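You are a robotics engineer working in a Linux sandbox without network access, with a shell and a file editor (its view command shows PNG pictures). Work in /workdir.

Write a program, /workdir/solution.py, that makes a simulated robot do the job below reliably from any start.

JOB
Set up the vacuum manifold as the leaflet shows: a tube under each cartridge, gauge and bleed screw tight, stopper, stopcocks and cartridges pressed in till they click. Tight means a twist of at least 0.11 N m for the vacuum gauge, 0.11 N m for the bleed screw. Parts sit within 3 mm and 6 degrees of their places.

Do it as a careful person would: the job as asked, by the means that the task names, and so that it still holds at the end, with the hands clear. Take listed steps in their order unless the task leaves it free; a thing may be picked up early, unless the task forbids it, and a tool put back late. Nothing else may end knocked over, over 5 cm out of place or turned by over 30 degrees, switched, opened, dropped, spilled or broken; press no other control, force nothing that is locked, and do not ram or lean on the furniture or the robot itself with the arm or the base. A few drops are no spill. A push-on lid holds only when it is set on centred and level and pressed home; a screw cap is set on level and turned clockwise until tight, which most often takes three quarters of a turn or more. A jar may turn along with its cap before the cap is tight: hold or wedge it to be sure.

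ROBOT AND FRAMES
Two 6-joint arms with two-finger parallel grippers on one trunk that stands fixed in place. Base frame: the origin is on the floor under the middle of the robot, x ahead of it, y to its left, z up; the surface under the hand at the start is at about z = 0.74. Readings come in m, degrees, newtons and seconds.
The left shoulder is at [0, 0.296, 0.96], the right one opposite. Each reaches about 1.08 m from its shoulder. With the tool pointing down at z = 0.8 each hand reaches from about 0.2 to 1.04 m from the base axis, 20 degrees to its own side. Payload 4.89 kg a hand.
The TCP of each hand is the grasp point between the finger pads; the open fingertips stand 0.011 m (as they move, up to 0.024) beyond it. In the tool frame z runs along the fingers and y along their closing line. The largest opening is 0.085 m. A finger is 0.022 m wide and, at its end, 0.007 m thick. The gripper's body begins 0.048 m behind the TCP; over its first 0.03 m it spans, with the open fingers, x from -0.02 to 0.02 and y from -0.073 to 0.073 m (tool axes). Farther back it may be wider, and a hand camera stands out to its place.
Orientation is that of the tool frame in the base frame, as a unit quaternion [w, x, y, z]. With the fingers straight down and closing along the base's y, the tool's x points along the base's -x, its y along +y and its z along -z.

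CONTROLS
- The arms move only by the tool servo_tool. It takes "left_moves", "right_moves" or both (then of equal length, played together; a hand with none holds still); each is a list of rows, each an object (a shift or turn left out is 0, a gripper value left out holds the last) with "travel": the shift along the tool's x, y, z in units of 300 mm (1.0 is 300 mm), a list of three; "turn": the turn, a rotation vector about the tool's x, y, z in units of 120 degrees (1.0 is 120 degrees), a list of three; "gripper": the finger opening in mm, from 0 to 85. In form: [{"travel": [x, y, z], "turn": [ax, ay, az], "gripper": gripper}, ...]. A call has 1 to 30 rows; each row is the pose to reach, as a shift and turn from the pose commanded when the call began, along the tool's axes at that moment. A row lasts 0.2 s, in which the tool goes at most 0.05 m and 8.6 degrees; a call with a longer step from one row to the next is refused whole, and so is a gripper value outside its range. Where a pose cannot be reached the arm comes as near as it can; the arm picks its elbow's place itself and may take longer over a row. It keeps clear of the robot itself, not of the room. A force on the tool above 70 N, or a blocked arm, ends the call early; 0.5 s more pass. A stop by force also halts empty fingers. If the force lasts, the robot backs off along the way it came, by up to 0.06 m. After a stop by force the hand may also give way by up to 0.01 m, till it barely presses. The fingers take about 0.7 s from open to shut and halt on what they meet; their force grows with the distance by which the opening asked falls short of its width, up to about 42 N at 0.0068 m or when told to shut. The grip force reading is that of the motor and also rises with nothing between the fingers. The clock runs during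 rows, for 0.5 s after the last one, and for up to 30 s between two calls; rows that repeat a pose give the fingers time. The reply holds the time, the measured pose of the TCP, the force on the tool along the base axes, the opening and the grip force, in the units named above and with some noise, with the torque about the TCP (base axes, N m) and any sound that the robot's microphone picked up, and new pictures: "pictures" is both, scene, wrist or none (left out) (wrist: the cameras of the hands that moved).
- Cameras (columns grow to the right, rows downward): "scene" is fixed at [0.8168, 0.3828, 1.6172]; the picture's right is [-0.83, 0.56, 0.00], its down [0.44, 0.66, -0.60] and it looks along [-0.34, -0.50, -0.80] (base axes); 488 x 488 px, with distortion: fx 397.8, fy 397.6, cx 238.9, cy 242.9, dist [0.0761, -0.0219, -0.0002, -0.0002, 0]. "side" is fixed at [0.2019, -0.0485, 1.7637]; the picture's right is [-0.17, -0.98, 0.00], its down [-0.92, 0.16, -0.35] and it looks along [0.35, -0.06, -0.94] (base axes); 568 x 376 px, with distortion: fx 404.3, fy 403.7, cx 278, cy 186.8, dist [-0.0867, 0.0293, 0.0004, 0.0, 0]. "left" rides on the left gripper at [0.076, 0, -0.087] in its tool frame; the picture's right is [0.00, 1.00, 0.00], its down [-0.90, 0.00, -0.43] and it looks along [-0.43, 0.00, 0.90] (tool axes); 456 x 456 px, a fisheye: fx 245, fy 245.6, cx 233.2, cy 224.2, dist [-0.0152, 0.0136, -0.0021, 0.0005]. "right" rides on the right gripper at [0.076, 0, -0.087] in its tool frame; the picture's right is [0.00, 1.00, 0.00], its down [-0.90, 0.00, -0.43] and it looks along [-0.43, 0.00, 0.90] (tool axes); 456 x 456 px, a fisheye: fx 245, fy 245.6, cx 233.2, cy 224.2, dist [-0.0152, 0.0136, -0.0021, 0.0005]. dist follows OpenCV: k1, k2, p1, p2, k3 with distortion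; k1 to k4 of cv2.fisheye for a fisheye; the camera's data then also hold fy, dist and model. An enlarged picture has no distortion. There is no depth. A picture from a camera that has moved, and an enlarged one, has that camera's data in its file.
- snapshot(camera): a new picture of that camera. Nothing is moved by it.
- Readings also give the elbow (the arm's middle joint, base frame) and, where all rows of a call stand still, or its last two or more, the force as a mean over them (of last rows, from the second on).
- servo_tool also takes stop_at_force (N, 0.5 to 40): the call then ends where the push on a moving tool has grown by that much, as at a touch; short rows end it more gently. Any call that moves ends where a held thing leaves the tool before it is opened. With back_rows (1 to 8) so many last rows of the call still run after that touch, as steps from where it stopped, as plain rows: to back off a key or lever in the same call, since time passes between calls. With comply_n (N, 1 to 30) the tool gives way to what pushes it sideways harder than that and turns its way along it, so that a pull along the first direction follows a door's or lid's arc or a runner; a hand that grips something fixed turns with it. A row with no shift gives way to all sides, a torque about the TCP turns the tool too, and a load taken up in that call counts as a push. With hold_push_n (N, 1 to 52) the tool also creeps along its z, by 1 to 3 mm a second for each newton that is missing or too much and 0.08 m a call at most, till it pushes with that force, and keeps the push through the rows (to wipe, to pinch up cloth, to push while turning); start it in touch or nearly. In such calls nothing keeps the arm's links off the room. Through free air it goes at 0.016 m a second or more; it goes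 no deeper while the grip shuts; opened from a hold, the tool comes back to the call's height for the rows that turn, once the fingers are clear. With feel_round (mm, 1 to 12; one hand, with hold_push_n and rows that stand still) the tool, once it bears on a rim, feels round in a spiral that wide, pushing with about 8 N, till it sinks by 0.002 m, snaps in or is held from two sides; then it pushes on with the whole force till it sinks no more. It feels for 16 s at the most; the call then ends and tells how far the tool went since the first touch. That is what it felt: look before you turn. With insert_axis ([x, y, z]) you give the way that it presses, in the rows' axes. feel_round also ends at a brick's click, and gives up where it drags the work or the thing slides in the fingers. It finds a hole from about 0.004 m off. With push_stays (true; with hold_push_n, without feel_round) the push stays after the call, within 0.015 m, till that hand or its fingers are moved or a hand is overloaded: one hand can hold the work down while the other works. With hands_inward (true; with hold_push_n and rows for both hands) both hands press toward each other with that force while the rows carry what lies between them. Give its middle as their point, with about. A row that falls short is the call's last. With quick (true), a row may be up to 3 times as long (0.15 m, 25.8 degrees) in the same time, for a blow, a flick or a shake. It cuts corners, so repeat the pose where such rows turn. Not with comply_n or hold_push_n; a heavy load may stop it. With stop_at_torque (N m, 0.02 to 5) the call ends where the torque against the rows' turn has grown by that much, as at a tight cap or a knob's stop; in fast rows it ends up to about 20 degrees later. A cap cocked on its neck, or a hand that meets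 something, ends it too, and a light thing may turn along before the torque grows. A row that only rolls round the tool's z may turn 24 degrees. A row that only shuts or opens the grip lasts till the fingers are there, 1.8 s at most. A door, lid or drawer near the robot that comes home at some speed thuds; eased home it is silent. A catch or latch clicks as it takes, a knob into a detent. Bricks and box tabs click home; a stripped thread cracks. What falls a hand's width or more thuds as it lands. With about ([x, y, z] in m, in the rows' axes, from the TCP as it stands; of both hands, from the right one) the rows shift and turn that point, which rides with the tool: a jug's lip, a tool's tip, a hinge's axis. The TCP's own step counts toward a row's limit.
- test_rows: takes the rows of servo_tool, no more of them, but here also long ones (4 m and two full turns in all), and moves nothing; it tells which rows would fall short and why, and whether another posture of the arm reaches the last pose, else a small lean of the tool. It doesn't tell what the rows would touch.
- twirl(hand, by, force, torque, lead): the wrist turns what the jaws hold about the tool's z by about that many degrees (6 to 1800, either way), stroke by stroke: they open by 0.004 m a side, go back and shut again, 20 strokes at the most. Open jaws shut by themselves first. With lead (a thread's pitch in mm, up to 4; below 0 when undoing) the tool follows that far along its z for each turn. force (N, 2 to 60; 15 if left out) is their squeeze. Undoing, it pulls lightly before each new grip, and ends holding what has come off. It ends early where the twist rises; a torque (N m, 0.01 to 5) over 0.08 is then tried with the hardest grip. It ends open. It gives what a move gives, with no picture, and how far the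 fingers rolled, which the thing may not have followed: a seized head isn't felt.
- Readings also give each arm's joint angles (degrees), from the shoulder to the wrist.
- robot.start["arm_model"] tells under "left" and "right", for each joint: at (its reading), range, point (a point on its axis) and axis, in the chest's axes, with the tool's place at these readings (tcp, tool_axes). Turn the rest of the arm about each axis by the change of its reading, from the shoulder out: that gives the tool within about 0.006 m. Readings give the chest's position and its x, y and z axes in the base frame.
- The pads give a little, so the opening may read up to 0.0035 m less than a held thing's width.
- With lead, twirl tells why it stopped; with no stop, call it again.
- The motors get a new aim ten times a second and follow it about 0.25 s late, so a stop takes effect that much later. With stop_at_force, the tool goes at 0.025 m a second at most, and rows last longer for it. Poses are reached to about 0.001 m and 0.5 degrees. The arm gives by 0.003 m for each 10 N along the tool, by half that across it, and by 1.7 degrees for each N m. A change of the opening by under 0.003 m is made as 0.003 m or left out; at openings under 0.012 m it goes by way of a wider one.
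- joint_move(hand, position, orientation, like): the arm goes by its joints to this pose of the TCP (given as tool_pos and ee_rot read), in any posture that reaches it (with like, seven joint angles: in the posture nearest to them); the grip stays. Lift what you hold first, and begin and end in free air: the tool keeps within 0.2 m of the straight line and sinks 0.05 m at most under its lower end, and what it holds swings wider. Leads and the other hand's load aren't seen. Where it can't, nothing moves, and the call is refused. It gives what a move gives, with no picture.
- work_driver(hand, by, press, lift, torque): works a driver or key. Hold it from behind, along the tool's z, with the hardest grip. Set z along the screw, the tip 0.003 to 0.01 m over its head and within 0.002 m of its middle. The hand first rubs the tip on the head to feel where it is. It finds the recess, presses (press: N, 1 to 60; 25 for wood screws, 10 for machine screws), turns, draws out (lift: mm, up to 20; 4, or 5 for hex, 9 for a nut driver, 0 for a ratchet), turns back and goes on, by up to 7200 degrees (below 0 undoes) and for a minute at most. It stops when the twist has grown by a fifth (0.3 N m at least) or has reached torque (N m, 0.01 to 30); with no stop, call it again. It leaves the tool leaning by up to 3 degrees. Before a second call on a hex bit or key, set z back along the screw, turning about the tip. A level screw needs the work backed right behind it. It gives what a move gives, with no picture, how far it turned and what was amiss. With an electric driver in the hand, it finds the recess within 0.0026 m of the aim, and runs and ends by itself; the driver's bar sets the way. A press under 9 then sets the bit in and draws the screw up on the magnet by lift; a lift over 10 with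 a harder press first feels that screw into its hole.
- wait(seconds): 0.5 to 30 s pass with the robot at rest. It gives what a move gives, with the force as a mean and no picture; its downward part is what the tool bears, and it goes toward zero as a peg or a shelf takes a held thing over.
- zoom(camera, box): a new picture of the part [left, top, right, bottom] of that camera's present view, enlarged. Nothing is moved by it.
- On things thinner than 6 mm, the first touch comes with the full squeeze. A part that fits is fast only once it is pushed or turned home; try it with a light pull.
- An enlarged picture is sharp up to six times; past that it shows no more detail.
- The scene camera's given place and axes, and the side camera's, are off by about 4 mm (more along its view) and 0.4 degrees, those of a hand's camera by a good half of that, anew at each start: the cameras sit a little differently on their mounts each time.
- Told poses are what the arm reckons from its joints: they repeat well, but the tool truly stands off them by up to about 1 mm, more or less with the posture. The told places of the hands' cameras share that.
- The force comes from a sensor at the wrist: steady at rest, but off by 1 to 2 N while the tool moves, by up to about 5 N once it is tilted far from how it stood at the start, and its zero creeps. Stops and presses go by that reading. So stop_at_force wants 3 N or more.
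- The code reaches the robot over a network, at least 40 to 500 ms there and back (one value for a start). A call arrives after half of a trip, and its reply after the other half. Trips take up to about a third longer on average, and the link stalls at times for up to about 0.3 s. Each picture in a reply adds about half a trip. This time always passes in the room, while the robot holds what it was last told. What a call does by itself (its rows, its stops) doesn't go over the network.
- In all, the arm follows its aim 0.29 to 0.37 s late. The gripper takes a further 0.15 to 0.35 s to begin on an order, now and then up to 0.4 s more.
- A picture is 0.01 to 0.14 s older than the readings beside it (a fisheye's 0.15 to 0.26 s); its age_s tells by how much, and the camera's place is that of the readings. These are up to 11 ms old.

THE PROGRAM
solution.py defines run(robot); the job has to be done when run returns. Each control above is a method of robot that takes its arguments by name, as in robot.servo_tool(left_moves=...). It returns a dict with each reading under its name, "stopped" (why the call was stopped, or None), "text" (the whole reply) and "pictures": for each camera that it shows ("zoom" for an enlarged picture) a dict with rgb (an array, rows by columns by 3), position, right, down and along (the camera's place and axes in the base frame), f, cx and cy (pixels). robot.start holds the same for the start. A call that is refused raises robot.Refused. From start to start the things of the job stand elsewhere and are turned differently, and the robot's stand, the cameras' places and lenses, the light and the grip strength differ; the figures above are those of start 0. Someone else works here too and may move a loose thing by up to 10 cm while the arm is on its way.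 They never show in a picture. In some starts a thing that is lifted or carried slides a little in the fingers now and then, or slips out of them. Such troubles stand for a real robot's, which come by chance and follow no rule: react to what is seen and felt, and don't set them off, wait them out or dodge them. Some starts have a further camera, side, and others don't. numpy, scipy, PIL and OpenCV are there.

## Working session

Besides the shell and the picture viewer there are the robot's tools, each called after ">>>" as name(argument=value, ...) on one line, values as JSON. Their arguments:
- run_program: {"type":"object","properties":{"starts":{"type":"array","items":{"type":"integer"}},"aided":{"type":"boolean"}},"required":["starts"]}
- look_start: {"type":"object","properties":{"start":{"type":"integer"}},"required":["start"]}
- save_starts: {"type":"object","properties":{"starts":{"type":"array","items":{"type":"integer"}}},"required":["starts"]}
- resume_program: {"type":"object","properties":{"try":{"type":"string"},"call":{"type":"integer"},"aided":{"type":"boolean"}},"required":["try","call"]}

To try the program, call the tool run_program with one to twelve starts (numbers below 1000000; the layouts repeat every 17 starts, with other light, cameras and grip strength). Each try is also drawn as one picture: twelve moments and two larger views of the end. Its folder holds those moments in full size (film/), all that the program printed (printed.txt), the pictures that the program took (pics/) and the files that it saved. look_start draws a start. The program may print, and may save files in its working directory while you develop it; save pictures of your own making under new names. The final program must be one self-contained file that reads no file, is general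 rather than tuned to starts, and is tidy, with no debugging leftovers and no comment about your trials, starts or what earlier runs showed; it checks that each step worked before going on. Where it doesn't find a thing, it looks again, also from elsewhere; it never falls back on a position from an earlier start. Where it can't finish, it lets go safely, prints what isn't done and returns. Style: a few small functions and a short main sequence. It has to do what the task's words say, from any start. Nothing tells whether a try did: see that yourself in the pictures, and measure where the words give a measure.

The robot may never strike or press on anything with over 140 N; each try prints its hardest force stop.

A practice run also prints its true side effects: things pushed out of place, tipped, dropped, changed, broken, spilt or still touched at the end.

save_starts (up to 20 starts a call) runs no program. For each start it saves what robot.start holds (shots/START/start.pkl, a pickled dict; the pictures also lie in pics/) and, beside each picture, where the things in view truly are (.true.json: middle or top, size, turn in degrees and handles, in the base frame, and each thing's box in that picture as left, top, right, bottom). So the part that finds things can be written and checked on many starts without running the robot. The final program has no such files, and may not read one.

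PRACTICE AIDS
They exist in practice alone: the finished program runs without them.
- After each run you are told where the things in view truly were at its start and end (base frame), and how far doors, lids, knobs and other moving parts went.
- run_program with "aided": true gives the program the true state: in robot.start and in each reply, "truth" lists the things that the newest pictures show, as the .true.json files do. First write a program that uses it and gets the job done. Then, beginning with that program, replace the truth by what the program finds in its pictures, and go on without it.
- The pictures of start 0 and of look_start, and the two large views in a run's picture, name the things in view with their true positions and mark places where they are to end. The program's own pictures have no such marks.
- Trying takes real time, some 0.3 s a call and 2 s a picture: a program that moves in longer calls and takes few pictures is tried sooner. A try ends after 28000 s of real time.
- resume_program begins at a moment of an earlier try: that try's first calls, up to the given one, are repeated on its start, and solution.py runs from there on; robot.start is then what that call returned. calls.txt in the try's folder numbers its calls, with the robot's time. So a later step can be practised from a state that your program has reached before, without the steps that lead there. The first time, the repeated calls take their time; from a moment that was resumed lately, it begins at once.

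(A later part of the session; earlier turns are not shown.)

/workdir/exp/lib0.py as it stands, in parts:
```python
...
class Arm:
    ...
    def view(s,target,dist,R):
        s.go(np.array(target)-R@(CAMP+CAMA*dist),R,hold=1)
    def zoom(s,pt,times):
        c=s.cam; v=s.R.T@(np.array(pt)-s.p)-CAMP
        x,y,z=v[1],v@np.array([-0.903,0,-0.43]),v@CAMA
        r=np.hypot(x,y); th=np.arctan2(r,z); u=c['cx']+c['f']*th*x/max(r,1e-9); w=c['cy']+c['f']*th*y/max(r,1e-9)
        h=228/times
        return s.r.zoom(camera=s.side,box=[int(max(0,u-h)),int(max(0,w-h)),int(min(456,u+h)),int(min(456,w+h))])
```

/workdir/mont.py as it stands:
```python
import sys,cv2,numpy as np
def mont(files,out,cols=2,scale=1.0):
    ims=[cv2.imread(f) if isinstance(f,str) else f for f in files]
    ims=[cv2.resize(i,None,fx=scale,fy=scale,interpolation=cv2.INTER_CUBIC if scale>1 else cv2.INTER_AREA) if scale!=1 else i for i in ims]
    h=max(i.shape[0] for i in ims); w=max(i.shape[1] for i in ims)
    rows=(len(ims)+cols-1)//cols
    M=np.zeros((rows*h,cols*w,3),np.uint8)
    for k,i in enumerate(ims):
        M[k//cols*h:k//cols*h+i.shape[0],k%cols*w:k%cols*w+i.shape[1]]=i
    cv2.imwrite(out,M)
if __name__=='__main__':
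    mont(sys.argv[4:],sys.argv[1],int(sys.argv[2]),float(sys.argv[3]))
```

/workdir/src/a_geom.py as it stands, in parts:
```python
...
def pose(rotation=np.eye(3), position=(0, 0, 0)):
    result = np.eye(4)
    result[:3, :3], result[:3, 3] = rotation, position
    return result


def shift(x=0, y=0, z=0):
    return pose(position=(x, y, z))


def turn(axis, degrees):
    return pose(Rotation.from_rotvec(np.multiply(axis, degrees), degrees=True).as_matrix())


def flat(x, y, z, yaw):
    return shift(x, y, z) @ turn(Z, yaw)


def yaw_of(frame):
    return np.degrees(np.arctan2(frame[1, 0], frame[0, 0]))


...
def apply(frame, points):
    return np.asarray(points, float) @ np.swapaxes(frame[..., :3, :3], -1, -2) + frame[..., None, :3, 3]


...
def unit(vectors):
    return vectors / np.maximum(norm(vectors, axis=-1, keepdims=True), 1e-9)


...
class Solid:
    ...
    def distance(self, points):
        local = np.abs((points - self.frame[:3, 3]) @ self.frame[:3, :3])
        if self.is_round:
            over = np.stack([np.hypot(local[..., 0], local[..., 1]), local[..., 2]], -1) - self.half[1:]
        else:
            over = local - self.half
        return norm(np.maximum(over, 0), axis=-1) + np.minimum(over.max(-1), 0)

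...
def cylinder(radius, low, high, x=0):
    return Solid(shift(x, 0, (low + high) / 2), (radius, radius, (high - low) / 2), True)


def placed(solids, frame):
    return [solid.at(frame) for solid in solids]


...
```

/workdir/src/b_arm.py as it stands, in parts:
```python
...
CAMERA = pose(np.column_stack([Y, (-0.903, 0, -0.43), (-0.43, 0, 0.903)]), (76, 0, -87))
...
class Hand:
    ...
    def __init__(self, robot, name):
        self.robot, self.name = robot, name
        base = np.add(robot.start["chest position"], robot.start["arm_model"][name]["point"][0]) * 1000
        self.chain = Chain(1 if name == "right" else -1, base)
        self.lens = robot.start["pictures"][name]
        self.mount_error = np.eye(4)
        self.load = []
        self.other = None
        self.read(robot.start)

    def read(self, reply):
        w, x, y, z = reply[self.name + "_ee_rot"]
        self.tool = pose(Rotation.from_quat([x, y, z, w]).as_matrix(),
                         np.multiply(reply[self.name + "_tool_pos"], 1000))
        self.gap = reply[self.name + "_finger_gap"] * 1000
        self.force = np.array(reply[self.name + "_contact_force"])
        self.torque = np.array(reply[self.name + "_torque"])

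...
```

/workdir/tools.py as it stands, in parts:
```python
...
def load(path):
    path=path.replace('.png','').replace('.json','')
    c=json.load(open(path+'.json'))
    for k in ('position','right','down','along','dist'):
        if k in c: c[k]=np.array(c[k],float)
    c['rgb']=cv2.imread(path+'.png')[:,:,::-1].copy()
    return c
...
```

```bash
cd /workdir; sed -i 's|^CAMERA = .*|CAMERA = shift(76, 0, -87) @ turn(Y, -25.5) @ turn(Z, 90)|' src/b_arm.py; cat > src/c_see.py <<'E'
# ---------------------------------------------------------------- pictures and edge fitting

class View:
    """An enlarged picture with the true place of its camera."""

    def __init__(self, picture, hand):
        axes = np.column_stack([picture[name] for name in ("right", "down", "along")])
        self.told = pose(Rotation.from_matrix(axes).as_matrix(), np.multiply(picture["position"], 1000))
        self.hand, self.tool = hand, hand.tool
        self.focal, self.middle = picture["f"], np.array([picture["cx"], picture["cy"]])
        self.rgb = cv2.GaussianBlur(picture["rgb"].astype(np.float32), (0, 0), 0.8)
        self.shade = np.log(self.rgb + 25)
        self.size = np.array(self.rgb.shape[1::-1])
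        keep(self, picture)  # DEV

    @property
    def frame(self):
        return self.told @ self.hand.mount_error

    @property
    def eye(self):
        return self.frame[:3, 3]

    def project(self, points):
        local = (points - self.eye) @ self.frame[:3, :3]
        return self.middle + self.focal * local[..., :2] / np.maximum(local[..., 2:], 1)

    def rays(self, pixels):
        slopes = (np.reshape(pixels, (-1, 2)) - self.middle) / self.focal
        return unit(np.column_stack([slopes, np.ones(len(slopes))]) @ self.frame[:3, :3].T)

    def on_level(self, pixels, height):
        rays = self.rays(pixels)
        return self.eye + rays * ((height - self.eye[2]) / np.minimum(rays[:, 2:], -1e-3))

    def shows(self, points, margin=2):
        pixels = self.project(points)
        return np.all((pixels >= margin) & (pixels < self.size - 1 - margin), axis=-1)

    def sample(self, image, points):
        pixels = self.project(points).astype(np.float32)
        return cv2.remap(image, pixels[..., 0], pixels[..., 1], cv2.INTER_LINEAR, borderMode=cv2.BORDER_REPLICATE)

    def covered(self, points, solids):
        """Which of the points lie behind these solids."""
        to_eye = self.eye - points
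        samples = points[:, None] + unit(to_eye)[:, None] * np.geomspace(1.5, 110, 30)[:, None]
        hidden = np.zeros(len(points), bool)
        for solid in solids:
            hidden |= (solid.distance(samples) < -0.25).any(1)
        return hidden


# An edge is a row of point, tangent and contrast: 1 where the left side, seen from above, is the
# brighter one, -1 where it is the darker one, 0 where it may be either.

def circle(x, y, z, radius, contrast, count=24):
    angles = np.arange(count) * 2 * np.pi / count
    cos, sin, one = np.cos(angles), np.sin(angles), np.ones(count)
    return np.column_stack([x + radius * cos, y + radius * sin, z * one, -sin, cos, 0 * one, contrast * one])


def segment(start, end, contrast, spacing=5):
    length = norm(np.subtract(end, start))
    count = max(2, int(length / spacing))
    points = np.add(start, np.outer((np.arange(count) + 0.5) / count, np.subtract(end, start)))
    return np.column_stack([points, np.tile([*np.subtract(end, start) / length, contrast], (count, 1))])


def rectangle(x, y, z, contrast, spacing=5):
    corners = [(x[0], y[0], z), (x[1], y[0], z), (x[1], y[1], z), (x[0], y[1], z)]
    return np.vstack([segment(a, b, contrast, spacing) for a, b in zip(corners, corners[1:] + corners[:1])])


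def measure_edges(view, edges, frame, span, hiders=()):
    """Looks across each edge for its place: points, normals, offsets and strengths (0 to 1)."""
    points, tangents = apply(frame, edges[:, :3]), edges[:, 3:6] @ frame[:3, :3].T
    seen = view.shows(points) & ~view.covered(points, hiders)
    points, tangents, contrast = points[seen], tangents[seen], edges[seen, 6:]
    if not len(points):
        return points, points, np.zeros(0), np.zeros(0)
    normals = unit(np.cross(points - view.eye, tangents))
    pixel = norm(frame[:3, 3] - view.eye) / view.focal
    reach = max(span, 1.5 * pixel)
    step = max(0.5 * pixel, reach / 12)
    offsets = np.arange(-int(reach / step) - 4, int(reach / step) + 5) * step
    profiles = view.sample(view.shade, points[:, None] + normals[:, None] * offsets[:, None])
    slopes = ndimage.gaussian_filter1d(profiles, 1.2, axis=1, order=1) * max(1, 1.3 * pixel / step)
    rise = np.sqrt((slopes ** 2).mean(2)) * ((contrast == 0) | (contrast * slopes.sum(2) < 0))
    peaks = (rise >= np.roll(rise, 1, 1)) & (rise >= np.roll(rise, -1, 1)) & (np.abs(offsets) <= reach)
    strength = peaks * rise / (rise + 0.025)
    best = np.clip(np.argmax(strength * (1 - 0.4 * (offsets / reach) ** 2), axis=1), 1, len(offsets) - 2)
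    rows = np.arange(len(points))
    left, top, right = (rise[rows, best + k] for k in (-1, 0, 1))
    fine = np.clip((right - left) / np.maximum(2 * (2 * top - left - right), 1e-9), -0.5, 0.5)
    return points, normals, offsets[best] + fine * step, strength[rows, best]


def robust_solve(matrix, offsets, strengths, scale, damping):
    solution = np.zeros(matrix.shape[1])
    for width in (2 * scale, scale, scale, scale / 2):
        weights = strengths ** 2 / (1 + ((offsets - matrix @ solution) / width) ** 2) ** 2
        solution = np.linalg.solve(matrix.T * weights @ matrix + np.diag(damping), matrix.T * weights @ offsets)
    return solution


def motion_rows(frame, points, normals):
    """How far each edge moves for a small shift (mm) and turn (degrees) of the frame in its own axes."""
    arms, normals = apply(inv(frame), points), normals @ frame[:3, :3]
    return np.column_stack([normals, np.radians(np.cross(arms, normals))])


def nudged(frame, step):
    return frame @ shift(*step[:3]) @ turn(step[3:], 1)


UPRIGHT, ON_LEVEL, ANY_WAY = (1, 1, 1, 0, 0, 1), (1, 1, 0, 0, 0, 1), (1, 1, 1, 1, 1, 1)


def fit(views, model, frame, free, spans=(4, 2.5, 1.5, 0.8, 0.5), hiders=()):
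    """Moves a model till its edges lie on those of the pictures. Gives its pose and a score of 0 to 1."""
    for span in spans:
        found = [measure_edges(view, model.edges(view, frame), frame, span, hiders) for view in views]
        points, normals, offsets, strengths = (np.concatenate(column) for column in zip(*found))
        if len(points) < 12:
            return frame, 0
        matrix = motion_rows(frame, points, normals) * free
        step = robust_solve(matrix, offsets, strengths, max(span / 2, 0.3), [0.02] * 3 + [0.002] * 3)
        frame = nudged(frame, step)
    pixel = max(norm(frame[:3, 3] - view.eye) / view.focal for view in views)
    return frame, np.mean(strengths / (1 + ((offsets - matrix @ step) / max(0.3, 0.8 * pixel)) ** 4))


def search(view, model, level, yaws, cell=1.5):
    """The best places of a model's marks on their level, from a picture laid flat."""
    height = level + model.marks[0, 2]
    corners = view.on_level(np.array([(0, 0), (1, 0), (0, 1), (1, 1)]) * view.size, height)[:, :2]
    low = np.maximum(corners.min(0), view.eye[:2] - 400)
    shape = [fft.next_fast_len(int(n)) for n in (np.minimum(corners.max(0), view.eye[:2] + 400) - low) / cell + 1]
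    grid = np.dstack([*(np.indices(shape) * cell + low[:, None, None]), np.full(shape, height)])
    flatten = cv2.GaussianBlur(view.sample(view.shade, grid).mean(2), (0, 0), 0.7)
    slope = np.gradient(flatten, axis=0) + 1j * np.gradient(flatten, axis=1)
    field = fft.fft2(slope / (np.abs(slope) + 0.04) * view.shows(grid, 4))
    found = []
    for yaw in yaws:
        spin = np.exp(1j * np.radians(yaw))
        places, normals = (model.marks[:, 0:2] @ (1, 1j) * spin / cell, model.marks[:, 3:5] @ (1j, -1) * spin)
        stamp = np.zeros(shape, np.complex64)
        np.add.at(stamp, (np.rint(places.real).astype(int) % shape[0], np.rint(places.imag).astype(int) % shape[1]),
                  normals * model.marks[:, 6])
        scores = fft.ifft2(field * fft.fft2(stamp).conj()).real / len(places)
        peak = np.unravel_index(scores.argmax(), shape)
        found.append((scores.max(), flat(*(low + np.multiply(peak, cell)), level, yaw)))
    return [frame for _, frame in sorted(found, key=lambda item: -item[0])]


E
cat > src/d_models.py <<'E'
# ---------------------------------------------------------------- the things
# Large things have x along their row of holes (gauge end first), y away from the printed numbers
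# and their origin in the middle of their underside.

PORTS = np.arange(-70, 71, 28)
TUBE_SEATS = np.arange(-76, 77, 38)
BOSS = 119


class Fixture:
    """A large thing: its solids, its marks (edges on one level, to search by) and further edges."""

    def __init__(self, solids, marks, more=()):
        self.solids, self.marks = solids, np.vstack(marks)
        self.outline = np.vstack([self.marks, *more])

    def edges(self, view, frame):
        return self.outline[~view.covered(apply(frame, self.outline[:, :3]), placed(self.solids, frame))]


LID = Fixture(
    [box((-145, 145), (-38, 38), (0, 14)), box((-88, 88), (-12.5, 12.5), (14, 30)),
     cylinder(10, 14, 26, -BOSS), cylinder(10, 14, 26, BOSS)],
    [circle(x, 0, 30, 11, -1, 32) for x in PORTS[:5]] + [circle(x, 0, 30, 4.5, 1, 8) for x in PORTS[:5]]
    + [circle(PORTS[5], 0, 30, 2.8, -1, 16)])
RACK = Fixture(
    [box((-98, 98), (-14, 14), (4, 45)), box((-138, 138), (-14, 14), (0, 4)),
     box((-104, -98), (-31, 31), (0, 76)), box((98, 104), (-31, 31), (0, 76))],
    [circle(x, 0, 45, 8.7, -1) for x in PORTS] + [rectangle((-90, 90), (-14, 14), 45, 1, 8)[np.r_[:22, 25:47]]])
TANK = Fixture(
    [box((-149, 149), (-50, 50), (0, 4))],
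    [rectangle((-149, 149), (-50, 50), 4, -1), rectangle((-136, -95), (-49, -39), 4, 1, 2)]
    + [segment((x - 2, -40, 4), (x - 2, -48, 4), 1, 2) for x in PORTS]
    + [segment((x + 2, -48, 4), (x + 2, -40, 4), 1, 2) for x in PORTS])
STAND = Fixture(
    [box((-99, 99), (-25, 25), (0, 32))],
    [circle(x, 0, 79, 8, 1) for x in TUBE_SEATS] + [circle(x, 0, 79, 6.5, -1, 12) for x in TUBE_SEATS])
PLATE = Fixture(
    [box((-96, 96), (-68, 68), (0, 12))],
    [circle(x, y, 12, 3, -1, 10) for x in np.arange(-2, 3) * 39.2 for y in (47, 0)]
    + [circle(-78.4, -47, 12, 3, -1, 10), circle(0, -47, 12, 5.5, -1, 12), circle(78.4, -47, 12, 5.5, -1, 12)])


E
cat > dev.py <<'E'
import glob,json,pickle,time,sys
import numpy as np, cv2
from mont import mont
np.set_printoptions(precision=2,suppress=True,linewidth=170)
def keep(*a): pass
def trace(*a): pass
def note(*a): pass
for f in sorted(glob.glob('/workdir/src/[a-y]_*.py')): exec(compile(open(f).read(),f,'exec'))
class FakeHand:
    def __init__(s): s.mount_error=np.eye(4); s.tool=np.eye(4); s.gap=85; s.load=[]
def loadview(path,hand=None):
    path=path.replace('.png','').replace('.json','')
    c=json.load(open(path+'.json')); c['rgb']=cv2.imread(path+'.png')[:,:,::-1].copy()
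    v=View(c,hand or FakeHand()); v.tool=v.told@inv(CAMERA); v.raw=c['rgb']; return v
def draw(v,items,scale=1.0,gamma=0.7):
    im=np.ascontiguousarray((255*(v.raw[:,:,::-1]/255.)**gamma).astype(np.uint8))
    im=cv2.resize(im,None,fx=scale,fy=scale,interpolation=cv2.INTER_CUBIC)
    for model,T,*col in items:
        for u in v.project(apply(T,model.edges(v,T)[:,:3])):
            u=(u+.5)*scale-.5
            if np.abs(u).max()<5000: cv2.circle(im,(int(u[0]*16),int(u[1]*16)),12,col[0] if col else (255,0,255),-1,cv2.LINE_AA,4)
    return im
def truth(s):
    out={}
    for f in glob.glob(f'/workdir/shots/{s%17}/pics/*.true.json'):
        for t in json.load(open(f))['things']: out[(t['name'],tuple(t['centre']))]=t
    return list(out.values())
E
python3 - <<'E'
from dev import *
fs=sorted(glob.glob('runs/003_start0/pics/*zoom.png'))
V=[loadview(f) for f in fs]
V2=[loadview(f) for f in sorted(glob.glob('runs/007_start4/pics/*zoom.png'))]
ims=[]
for v,m,yaws in ((V[7],LID,range(0,360,2)),(V[7],RACK,range(0,180,2)),(V[6],TANK,range(0,360,2)),(V[9],STAND,range(0,180,2)),(V2[10],PLATE,range(0,360,2)),(V[7],TANK,range(0,360,2))):
    t=time.time(); T=search(v,m,740,yaws)[0]; t1=time.time(); T2,s=fit([v],m,T,ON_LEVEL); print(T[:3,3],yaw_of(T),T2[:3,3],yaw_of(T2),s,t1-t,time.time()-t1)
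    ims.append(draw(v,[(m,T2)],1.25))
mont(ims,'v/a.png',3)
E
```

```text
[496.64 -20.81 740.  ] -87.99999999999999 [497.1  -21.17 740.  ] -87.97679327454065 0.719031214321133 0.14429163932800293 0.014395952224731445
[722.32 -21.45 740.  ] 88.0 [722.61 -22.07 740.  ] 88.57776470950918 0.7793959554073624 0.07987141609191895 0.012707948684692383
[614.65 -12.07 740.  ] -91.99999999999999 [615.14 -12.35 740.  ] -91.70167177967781 0.5809499627797633 0.1816856861114502 0.008744955062866211
[559.56 201.14 740.  ] 176.0 [559.53 200.31 740.  ] 176.31596348841427 0.7827433406148434 0.03379034996032715 0.007486581802368164
[ 635.94 -306.7   740.  ] 0.0 [ 635.77 -306.9   740.  ] -0.05714787283077082 0.488574568456785 0.06116294860839844 0.006654977798461914
[609.97 -12.8  740.  ] -94.00000000000001 [612.67 -13.04 740.  ] -93.22850440037857 0.39328006631656376 0.18309807777404785 0.008364439010620117
```

View /workdir/v/a.png

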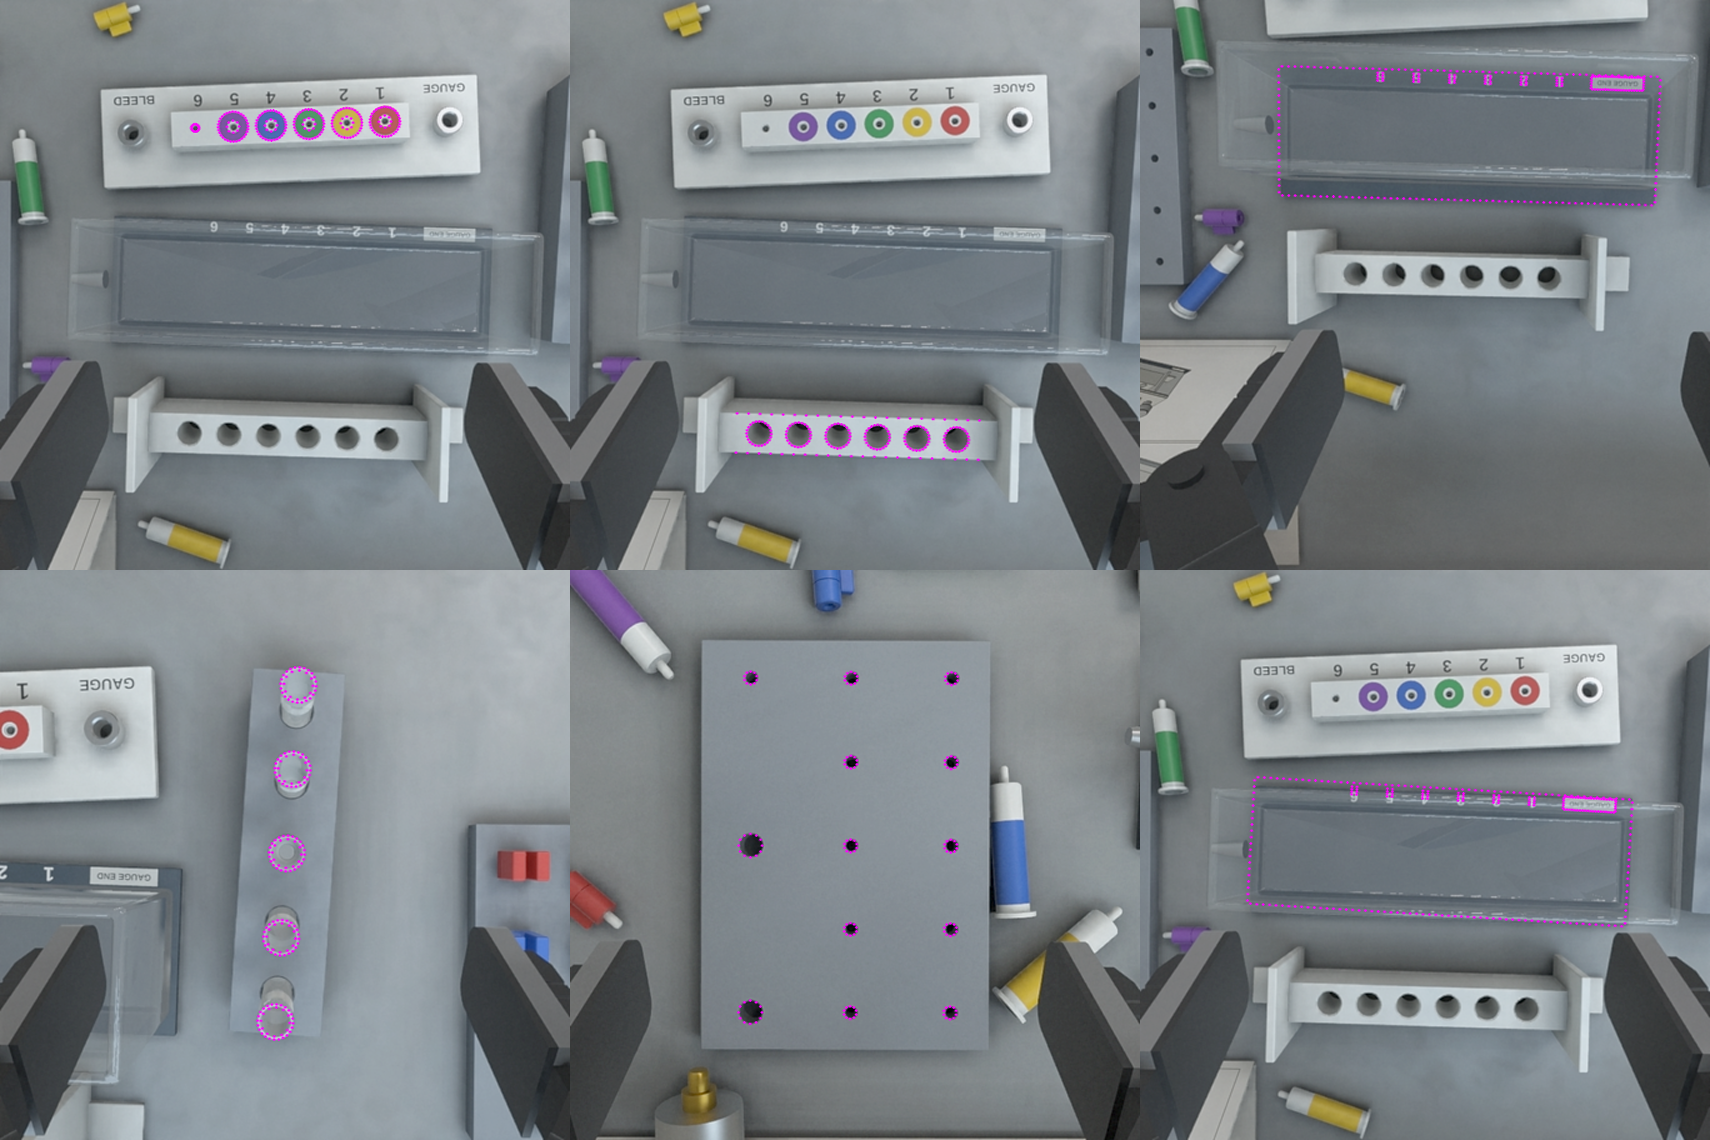

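```bash
cd /workdir && ls && wc -l src/*
```

```text
dev.py
exp
mont.py
pics
runs
shots
solution.py
src
start0
tools.py
v
  129 src/a_geom.py
  207 src/b_arm.py
  156 src/c_see.py
   43 src/d_models.py
  535 total
```

```bash
cd /workdir && cat src/a_geom.py src/b_arm.py
```

```text
"""Sets up the vacuum manifold: rack, tubes, lid, gauge, bleed screw, stopper, stopcocks, cartridges.

Lengths are in mm, angles in degrees, poses are 4 x 4 matrices in the base frame. Everything is
found with the hand cameras. A part that lies on its side is picked up by one hand and passed to
the other, which takes it from its top end and puts it in.
"""
import itertools

import cv2
import numpy as np
from scipy import fft, ndimage
from scipy.spatial.transform import Rotation

X, Y, Z = np.eye(3)
inv = np.linalg.inv
norm = np.linalg.norm


class Trouble(Exception):
    """A step did not work."""


# ---------------------------------------------------------------- poses and solids

def pose(rotation=np.eye(3), position=(0, 0, 0)):
    result = np.eye(4)
    result[:3, :3], result[:3, 3] = rotation, position
    return result


def shift(x=0, y=0, z=0):
    return pose(position=(x, y, z))


def turn(axis, degrees):
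    return pose(Rotation.from_rotvec(np.multiply(axis, degrees), degrees=True).as_matrix())


def flat(x, y, z, yaw):
    return shift(x, y, z) @ turn(Z, yaw)


def yaw_of(frame):
    return np.degrees(np.arctan2(frame[1, 0], frame[0, 0]))


def angle_between(a, b):
    return np.degrees(Rotation.from_matrix(a[:3, :3].T @ b[:3, :3]).magnitude())


def apply(frame, points):
    return np.asarray(points, float) @ np.swapaxes(frame[..., :3, :3], -1, -2) + frame[..., None, :3, 3]


def spot(frame, x=0, y=0, z=0):
    return frame[:3, :3] @ (x, y, z) + frame[:3, 3]


def unit(vectors):
    return vectors / np.maximum(norm(vectors, axis=-1, keepdims=True), 1e-9)


def frame_along(z, x_hint, position=(0, 0, 0)):
    """The pose with this z axis whose x axis is nearest to the hint."""
    z = unit(np.asarray(z, float))
    y = unit(np.cross(z, np.add(x_hint, (1e-6, 2e-6, 0))))
    return pose(np.column_stack([np.cross(y, z), y, z]), position)


DOWN = turn(Y, 180)


class Solid:
    """A box, or a cylinder along its z, given by its middle and half sizes."""

    def __init__(self, frame, half, is_round=False):
        self.frame, self.half, self.is_round = frame, np.array(half, float), is_round

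    def at(self, frame):
        return Solid(frame @ self.frame, self.half, self.is_round)

    def distance(self, points):
        local = np.abs((points - self.frame[:3, 3]) @ self.frame[:3, :3])
        if self.is_round:
            over = np.stack([np.hypot(local[..., 0], local[..., 1]), local[..., 2]], -1) - self.half[1:]
        else:
            over = local - self.half
        return norm(np.maximum(over, 0), axis=-1) + np.minimum(over.max(-1), 0)

    def skin(self):
        """Points spread over the surface."""
        x, y, z = (np.linspace(-h, h, int(np.clip(h // 15, 1, 3)) * 2 + 1) for h in self.half)
        if self.is_round:
            ring = np.radians(np.arange(0, 360, 45))
            points = [(self.half[0] * np.cos(a), self.half[0] * np.sin(a), h) for a in ring for h in z]
        else:
            points = [p for p in itertools.product(x, y, z) if np.sum(np.abs(p) >= self.half - 1e-6) > 1]
        return apply(self.frame, points)


def box(x, y, z):
    spans = np.array([x, y, z], float)
    return Solid(shift(*spans.mean(1)), np.abs(spans[:, 1] - spans[:, 0]) / 2)


def cylinder(radius, low, high, x=0):
    return Solid(shift(x, 0, (low + high) / 2), (radius, radius, (high - low) / 2), True)


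def placed(solids, frame):
    return [solid.at(frame) for solid in solids]


def skin(solids):
    return np.vstack([solid.skin() for solid in solids])


def clearance(points, solids, radii=0, reach=70):
    """The least distance from points (or balls) to the solids, up to reach."""
    points = np.asarray(points)
    cloud = points.reshape(-1, 3)
    low, high = cloud.min(0), cloud.max(0)
    least = reach
    for solid in solids:
        if solid.distance((low + high) / 2) - norm(high - low) / 2 - np.max(radii) < least:
            least = min(least, (solid.distance(points) - radii).min())
    return least


# ---------------------------------------------------------------- the arms

UPPER_ARM, FOREARM, SIDESTEP, WRIST, TOOL = 425, 392, 134, 100, 242
JOINT_RANGE = np.array([(-110, 110), (-60, 100), (14, 148), (-40, 235), (22, 158), (-170, 170)])
CAMERA = shift(76, 0, -87) @ turn(Y, -25.5) @ turn(Z, 90)


def fingertip(gap):
    """How far the fingertips stand beyond the TCP at this opening."""
    return np.sqrt(57.15 ** 2 - (gap / 2 - 4.9) ** 2) - 32.3


def gripper(gap):
    """The gripper's solids in the tool frame; the two pads come first."""
    tip, y = fingertip(gap), gap / 2
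    fingers = [((-11, 11), (y, y + 6.5), (tip - 37, tip)),
               ((-8, 8), (y + 6.5, y + 13), (tip - 37, tip - 6)),
               ((-20, 20), (y + 2, y + 16), (tip - 62, tip - 37)),
               ((-14, 14), (y + 16, y / 2 + 45), (-58, tip - 44)),
               ((-20, 20), (0, 66 + gap / 12), (-97, -58))]
    return ([box(x, np.multiply(side, ys), z) for x, ys, z in fingers for side in (1, -1)]
            + [box((-20, 20), (-25, 25), (-58, -46)), cylinder(40, -200, -97),
               box((-55, -31), (-20, 20), (-116, -78)), box((36, 97), (-17, 17), (-120, -83))])


class Chain:
    """The kinematics of one arm, elbow up. side is 1 for the right arm and -1 for the left."""

    def __init__(self, side, base):
        self.side, self.base = side, np.array(base, float)

    def joints(self, tool):
        """The joint angles for a tool pose, or None where it is out of range."""
        axis = tool[:3, 2]
        wrist = tool[:3, 3] - TOOL * axis - self.base
        radius = np.hypot(wrist[0], wrist[1])
        if radius < SIDESTEP + 60:
            return None
        swing = np.arctan2(wrist[1], wrist[0]) - self.side * np.arcsin(SIDESTEP / radius)
        out = np.array([np.cos(swing), np.sin(swing), 0])
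        lean = np.arctan2(axis @ out, axis[2]) - np.pi / 2
        link = np.sin(lean) * out + np.cos(lean) * Z
        ahead, up = (wrist - WRIST * link) @ out, (wrist - WRIST * link)[2]
        cosine = (ahead ** 2 + up ** 2 - UPPER_ARM ** 2 - FOREARM ** 2) / (2 * UPPER_ARM * FOREARM)
        if abs(cosine) > 1:
            return None
        elbow = np.arccos(cosine)
        lift = np.arctan2(ahead, up) - np.arctan2(FOREARM * np.sin(elbow), UPPER_ARM + FOREARM * cosine)
        angles = np.degrees([
            self.side * swing, lift, elbow, (lift + elbow - lean + np.pi) % (2 * np.pi) - np.pi / 2,
            np.arccos(np.clip(self.side * axis @ np.cross(Z, out), -1, 1)),
            np.arctan2(self.side * tool[:3, 1] @ link, -tool[:3, 0] @ link)])
        return angles

    def reaches(self, tool):
        angles = self.joints(tool)
        return angles is not None and bool(np.all((angles > JOINT_RANGE[:, 0]) & (angles < JOINT_RANGE[:, 1])))

    def shape(self, angles):
        """The tool pose at these joint angles, and the arm as balls (middles and radii)."""
        swing, lift, elbow, pitch, bend, roll = np.radians(angles)
        out = np.array([np.cos(swing), self.side * np.sin(swing), 0])
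        inward = self.side * np.cross(Z, out)
        lean = lift + elbow - pitch + np.pi / 2
        upper, fore, link, square = (np.sin(a) * out + np.cos(a) * Z
                                     for a in (lift, lift + elbow, lean, lean + np.pi / 2))
        axis = np.cos(bend) * inward + np.sin(bend) * square
        x = -np.cos(roll) * link - self.side * np.sin(roll) * np.cross(axis, link)
        knee = self.base + UPPER_ARM * upper
        end = knee + FOREARM * fore
        wrist = end + SIDESTEP * inward + WRIST * link
        rods = [(self.base + 138 * inward, knee + 138 * inward, 6, 60),
                (knee + 25 * inward, knee + 150 * inward, 3, 60),
                (knee + 7 * inward, end + 7 * inward, 8, 42),
                (end - 13 * inward, end + 127 * inward, 4, 42),
                (end + SIDESTEP * inward - 15 * link, wrist + 10 * link, 3, 42),
                (wrist - 20 * axis, wrist + 60 * axis, 3, 42)]
        middles = np.vstack([np.linspace(a, b, count) for a, b, count, _ in rods])
        radii = np.concatenate([np.full(count, radius) for _, _, count, radius in rods])
        return pose(np.column_stack([x, np.cross(axis, x), axis]), wrist + TOOL * axis), middles, radii


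class Hand:
    """One arm with its gripper and camera."""

    def __init__(self, robot, name):
        self.robot, self.name = robot, name
        base = np.add(robot.start["chest position"], robot.start["arm_model"][name]["point"][0]) * 1000
        self.chain = Chain(1 if name == "right" else -1, base)
        self.lens = robot.start["pictures"][name]
        self.mount_error = np.eye(4)
        self.load = []
        self.other = None
        self.read(robot.start)

    def read(self, reply):
        w, x, y, z = reply[self.name + "_ee_rot"]
        self.tool = pose(Rotation.from_quat([x, y, z, w]).as_matrix(),
                         np.multiply(reply[self.name + "_tool_pos"], 1000))
        self.gap = reply[self.name + "_finger_gap"] * 1000
        self.force = np.array(reply[self.name + "_contact_force"])
        self.torque = np.array(reply[self.name + "_torque"])

    def call(self, control, **arguments):
        reply = getattr(self.robot, control)(**arguments)
        self.read(reply)
        self.other.read(reply)
        trace(self, control, arguments, reply)  # DEV
        return reply

    def servo(self, tools, gap=None, **options):
        """Sends the tool through these poses, one a row."""
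        rows = []
        for tool in tools:
            step = inv(self.tool) @ tool
            rows.append({"travel": (step[:3, 3] / 300).tolist(),
                         "turn": (Rotation.from_matrix(step[:3, :3]).as_rotvec(degrees=True) / 120).tolist()})
            if gap is not None:
                rows[-1]["gripper"] = float(np.clip(gap, 0, 85))
        return self.call("servo_tool", **{self.name + "_moves": rows}, **options)

    def line(self, goal, step=25, rest=2, **options):
        """Moves straight to the goal and rests there for some rows."""
        change = inv(self.tool) @ goal
        spin = Rotation.from_matrix(change[:3, :3]).as_rotvec(degrees=True)
        count = int(min(30 - rest, max(norm(change[:3, 3]) / step, norm(spin) / 7) + 1))
        tools = [self.tool @ shift(*change[:3, 3] * k) @ turn(spin, k) for k in np.linspace(0, 1, count + 1)[1:]]
        return self.servo(tools + [goal] * rest, **options)

    def settle(self, goal, tolerance=0.25):
        """Moves straight to the goal and takes out what error remains."""
        for _ in range(3):
            if norm(self.tool[:3, 3] - goal[:3, 3]) < tolerance and angle_between(self.tool, goal) < 0.3:
                return
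            self.line(goal)

    def grip(self, gap):
        self.servo([self.tool] * 2, gap=gap)
        return self.gap

    def wait(self, seconds=0.5):
        return self.call("wait", seconds=seconds)

    def body(self):
        """The arm, its gripper and its load as solids."""
        _, middles, radii = self.chain.shape(self.chain.joints(self.tool))
        return ([Solid(shift(*m), (r, r, r), True) for m, r in zip(middles, radii)]
                + placed(gripper(self.gap) + self.load, self.tool))

    def room_along(self, path, solids, gap=None):
        """The least clearance of the arm, gripper and load over a list of joint angles."""
        tools, middles, radii = map(np.array, zip(*map(self.chain.shape, path)))
        points = apply(tools, skin(gripper(self.gap if gap is None else gap) + self.load))
        own = norm(points[:, ::3, None] - middles[:, None, :17], axis=-1) - radii[:, None, :17]
        return min(clearance(points, solids), clearance(middles, solids, radii), own.min() - 10)

    def route(self, goal, solids):
        """Joint angles in short steps that lead to the goal clear of the solids, or None."""
        start, end = self.chain.joints(self.tool), self.chain.joints(goal)
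        needed = min(20, self.room_along([start], solids) - 1, self.room_along([end], solids) - 1)
        for stops in self.detours(goal):
            if all(map(self.chain.reaches, stops)):
                corners = [start, *map(self.chain.joints, stops), end]
                path = np.vstack([self.steps(a, b) for a, b in zip(corners, corners[1:])])
                if self.room_along(path, solids) >= needed:
                    return path
        return None

    def detours(self, goal):
        yield []
        top = max(self.tool[2, 3], goal[2, 3])
        for height in (top, top + 50, top + 110):
            over = [shift(z=height - end[2, 3]) @ end for end in (self.tool, goal)]
            yield from ([over[0]], [over[1]], over)
        chance = np.random.default_rng(0)
        for _ in range(150):
            yield [shift(*chance.uniform((-150, -100, 0), (30, 100, 200))) @ end for end in (self.tool, goal)]

    def steps(self, start, end):
        tools = [self.chain.shape(angles)[0] for angles in np.linspace(start, end, 9)]
        count = 8 * max(max(norm(a[:3, 3] - b[:3, 3]) / 44, angle_between(a, b) / 7.6)
                        for a, b in zip(tools, tools[1:]))
        return np.linspace(start, end, int(count) + 2)[1:]

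    def travel(self, goal, solids, gap=None):
        """Moves through free air to the goal, round the solids and the other arm."""
        path = self.route(goal, solids + self.other.body()) if self.chain.reaches(goal) else None
        if path is None:
            raise Trouble(f"the {self.name} arm has no free way")
        tools = [self.chain.shape(angles)[0] for angles in path] + [goal] * 2
        for piece in np.array_split(tools, -(-len(tools) // 24)):
            if self.servo(piece, gap)["stopped"]:
                raise Trouble(f"the {self.name} arm was stopped on its way")
        if norm(self.tool[:3, 3] - goal[:3, 3]) > 10:
            raise Trouble(f"the {self.name} arm fell short")

    def look(self, point, width):
        """An enlarged picture that spans about this width around a point."""
        local = spot(inv(self.tool @ CAMERA), *point)
        off_axis = np.arctan2(norm(local[:2]), local[2])
        middle = (self.lens["cx"], self.lens["cy"]) + self.lens["f"] * off_axis * unit(local[:2])
        half = max(38, self.lens["f"] * np.arctan(width / 2 / norm(local)))
        middle = np.clip(middle, half, np.array(self.lens["rgb"].shape[1::-1]) - half)
        corners = [int(round(v)) for v in (*(middle - half), *(middle + half))]
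        return View(self.robot.zoom(camera=self.name, box=corners)["pictures"]["zoom"], self)
```

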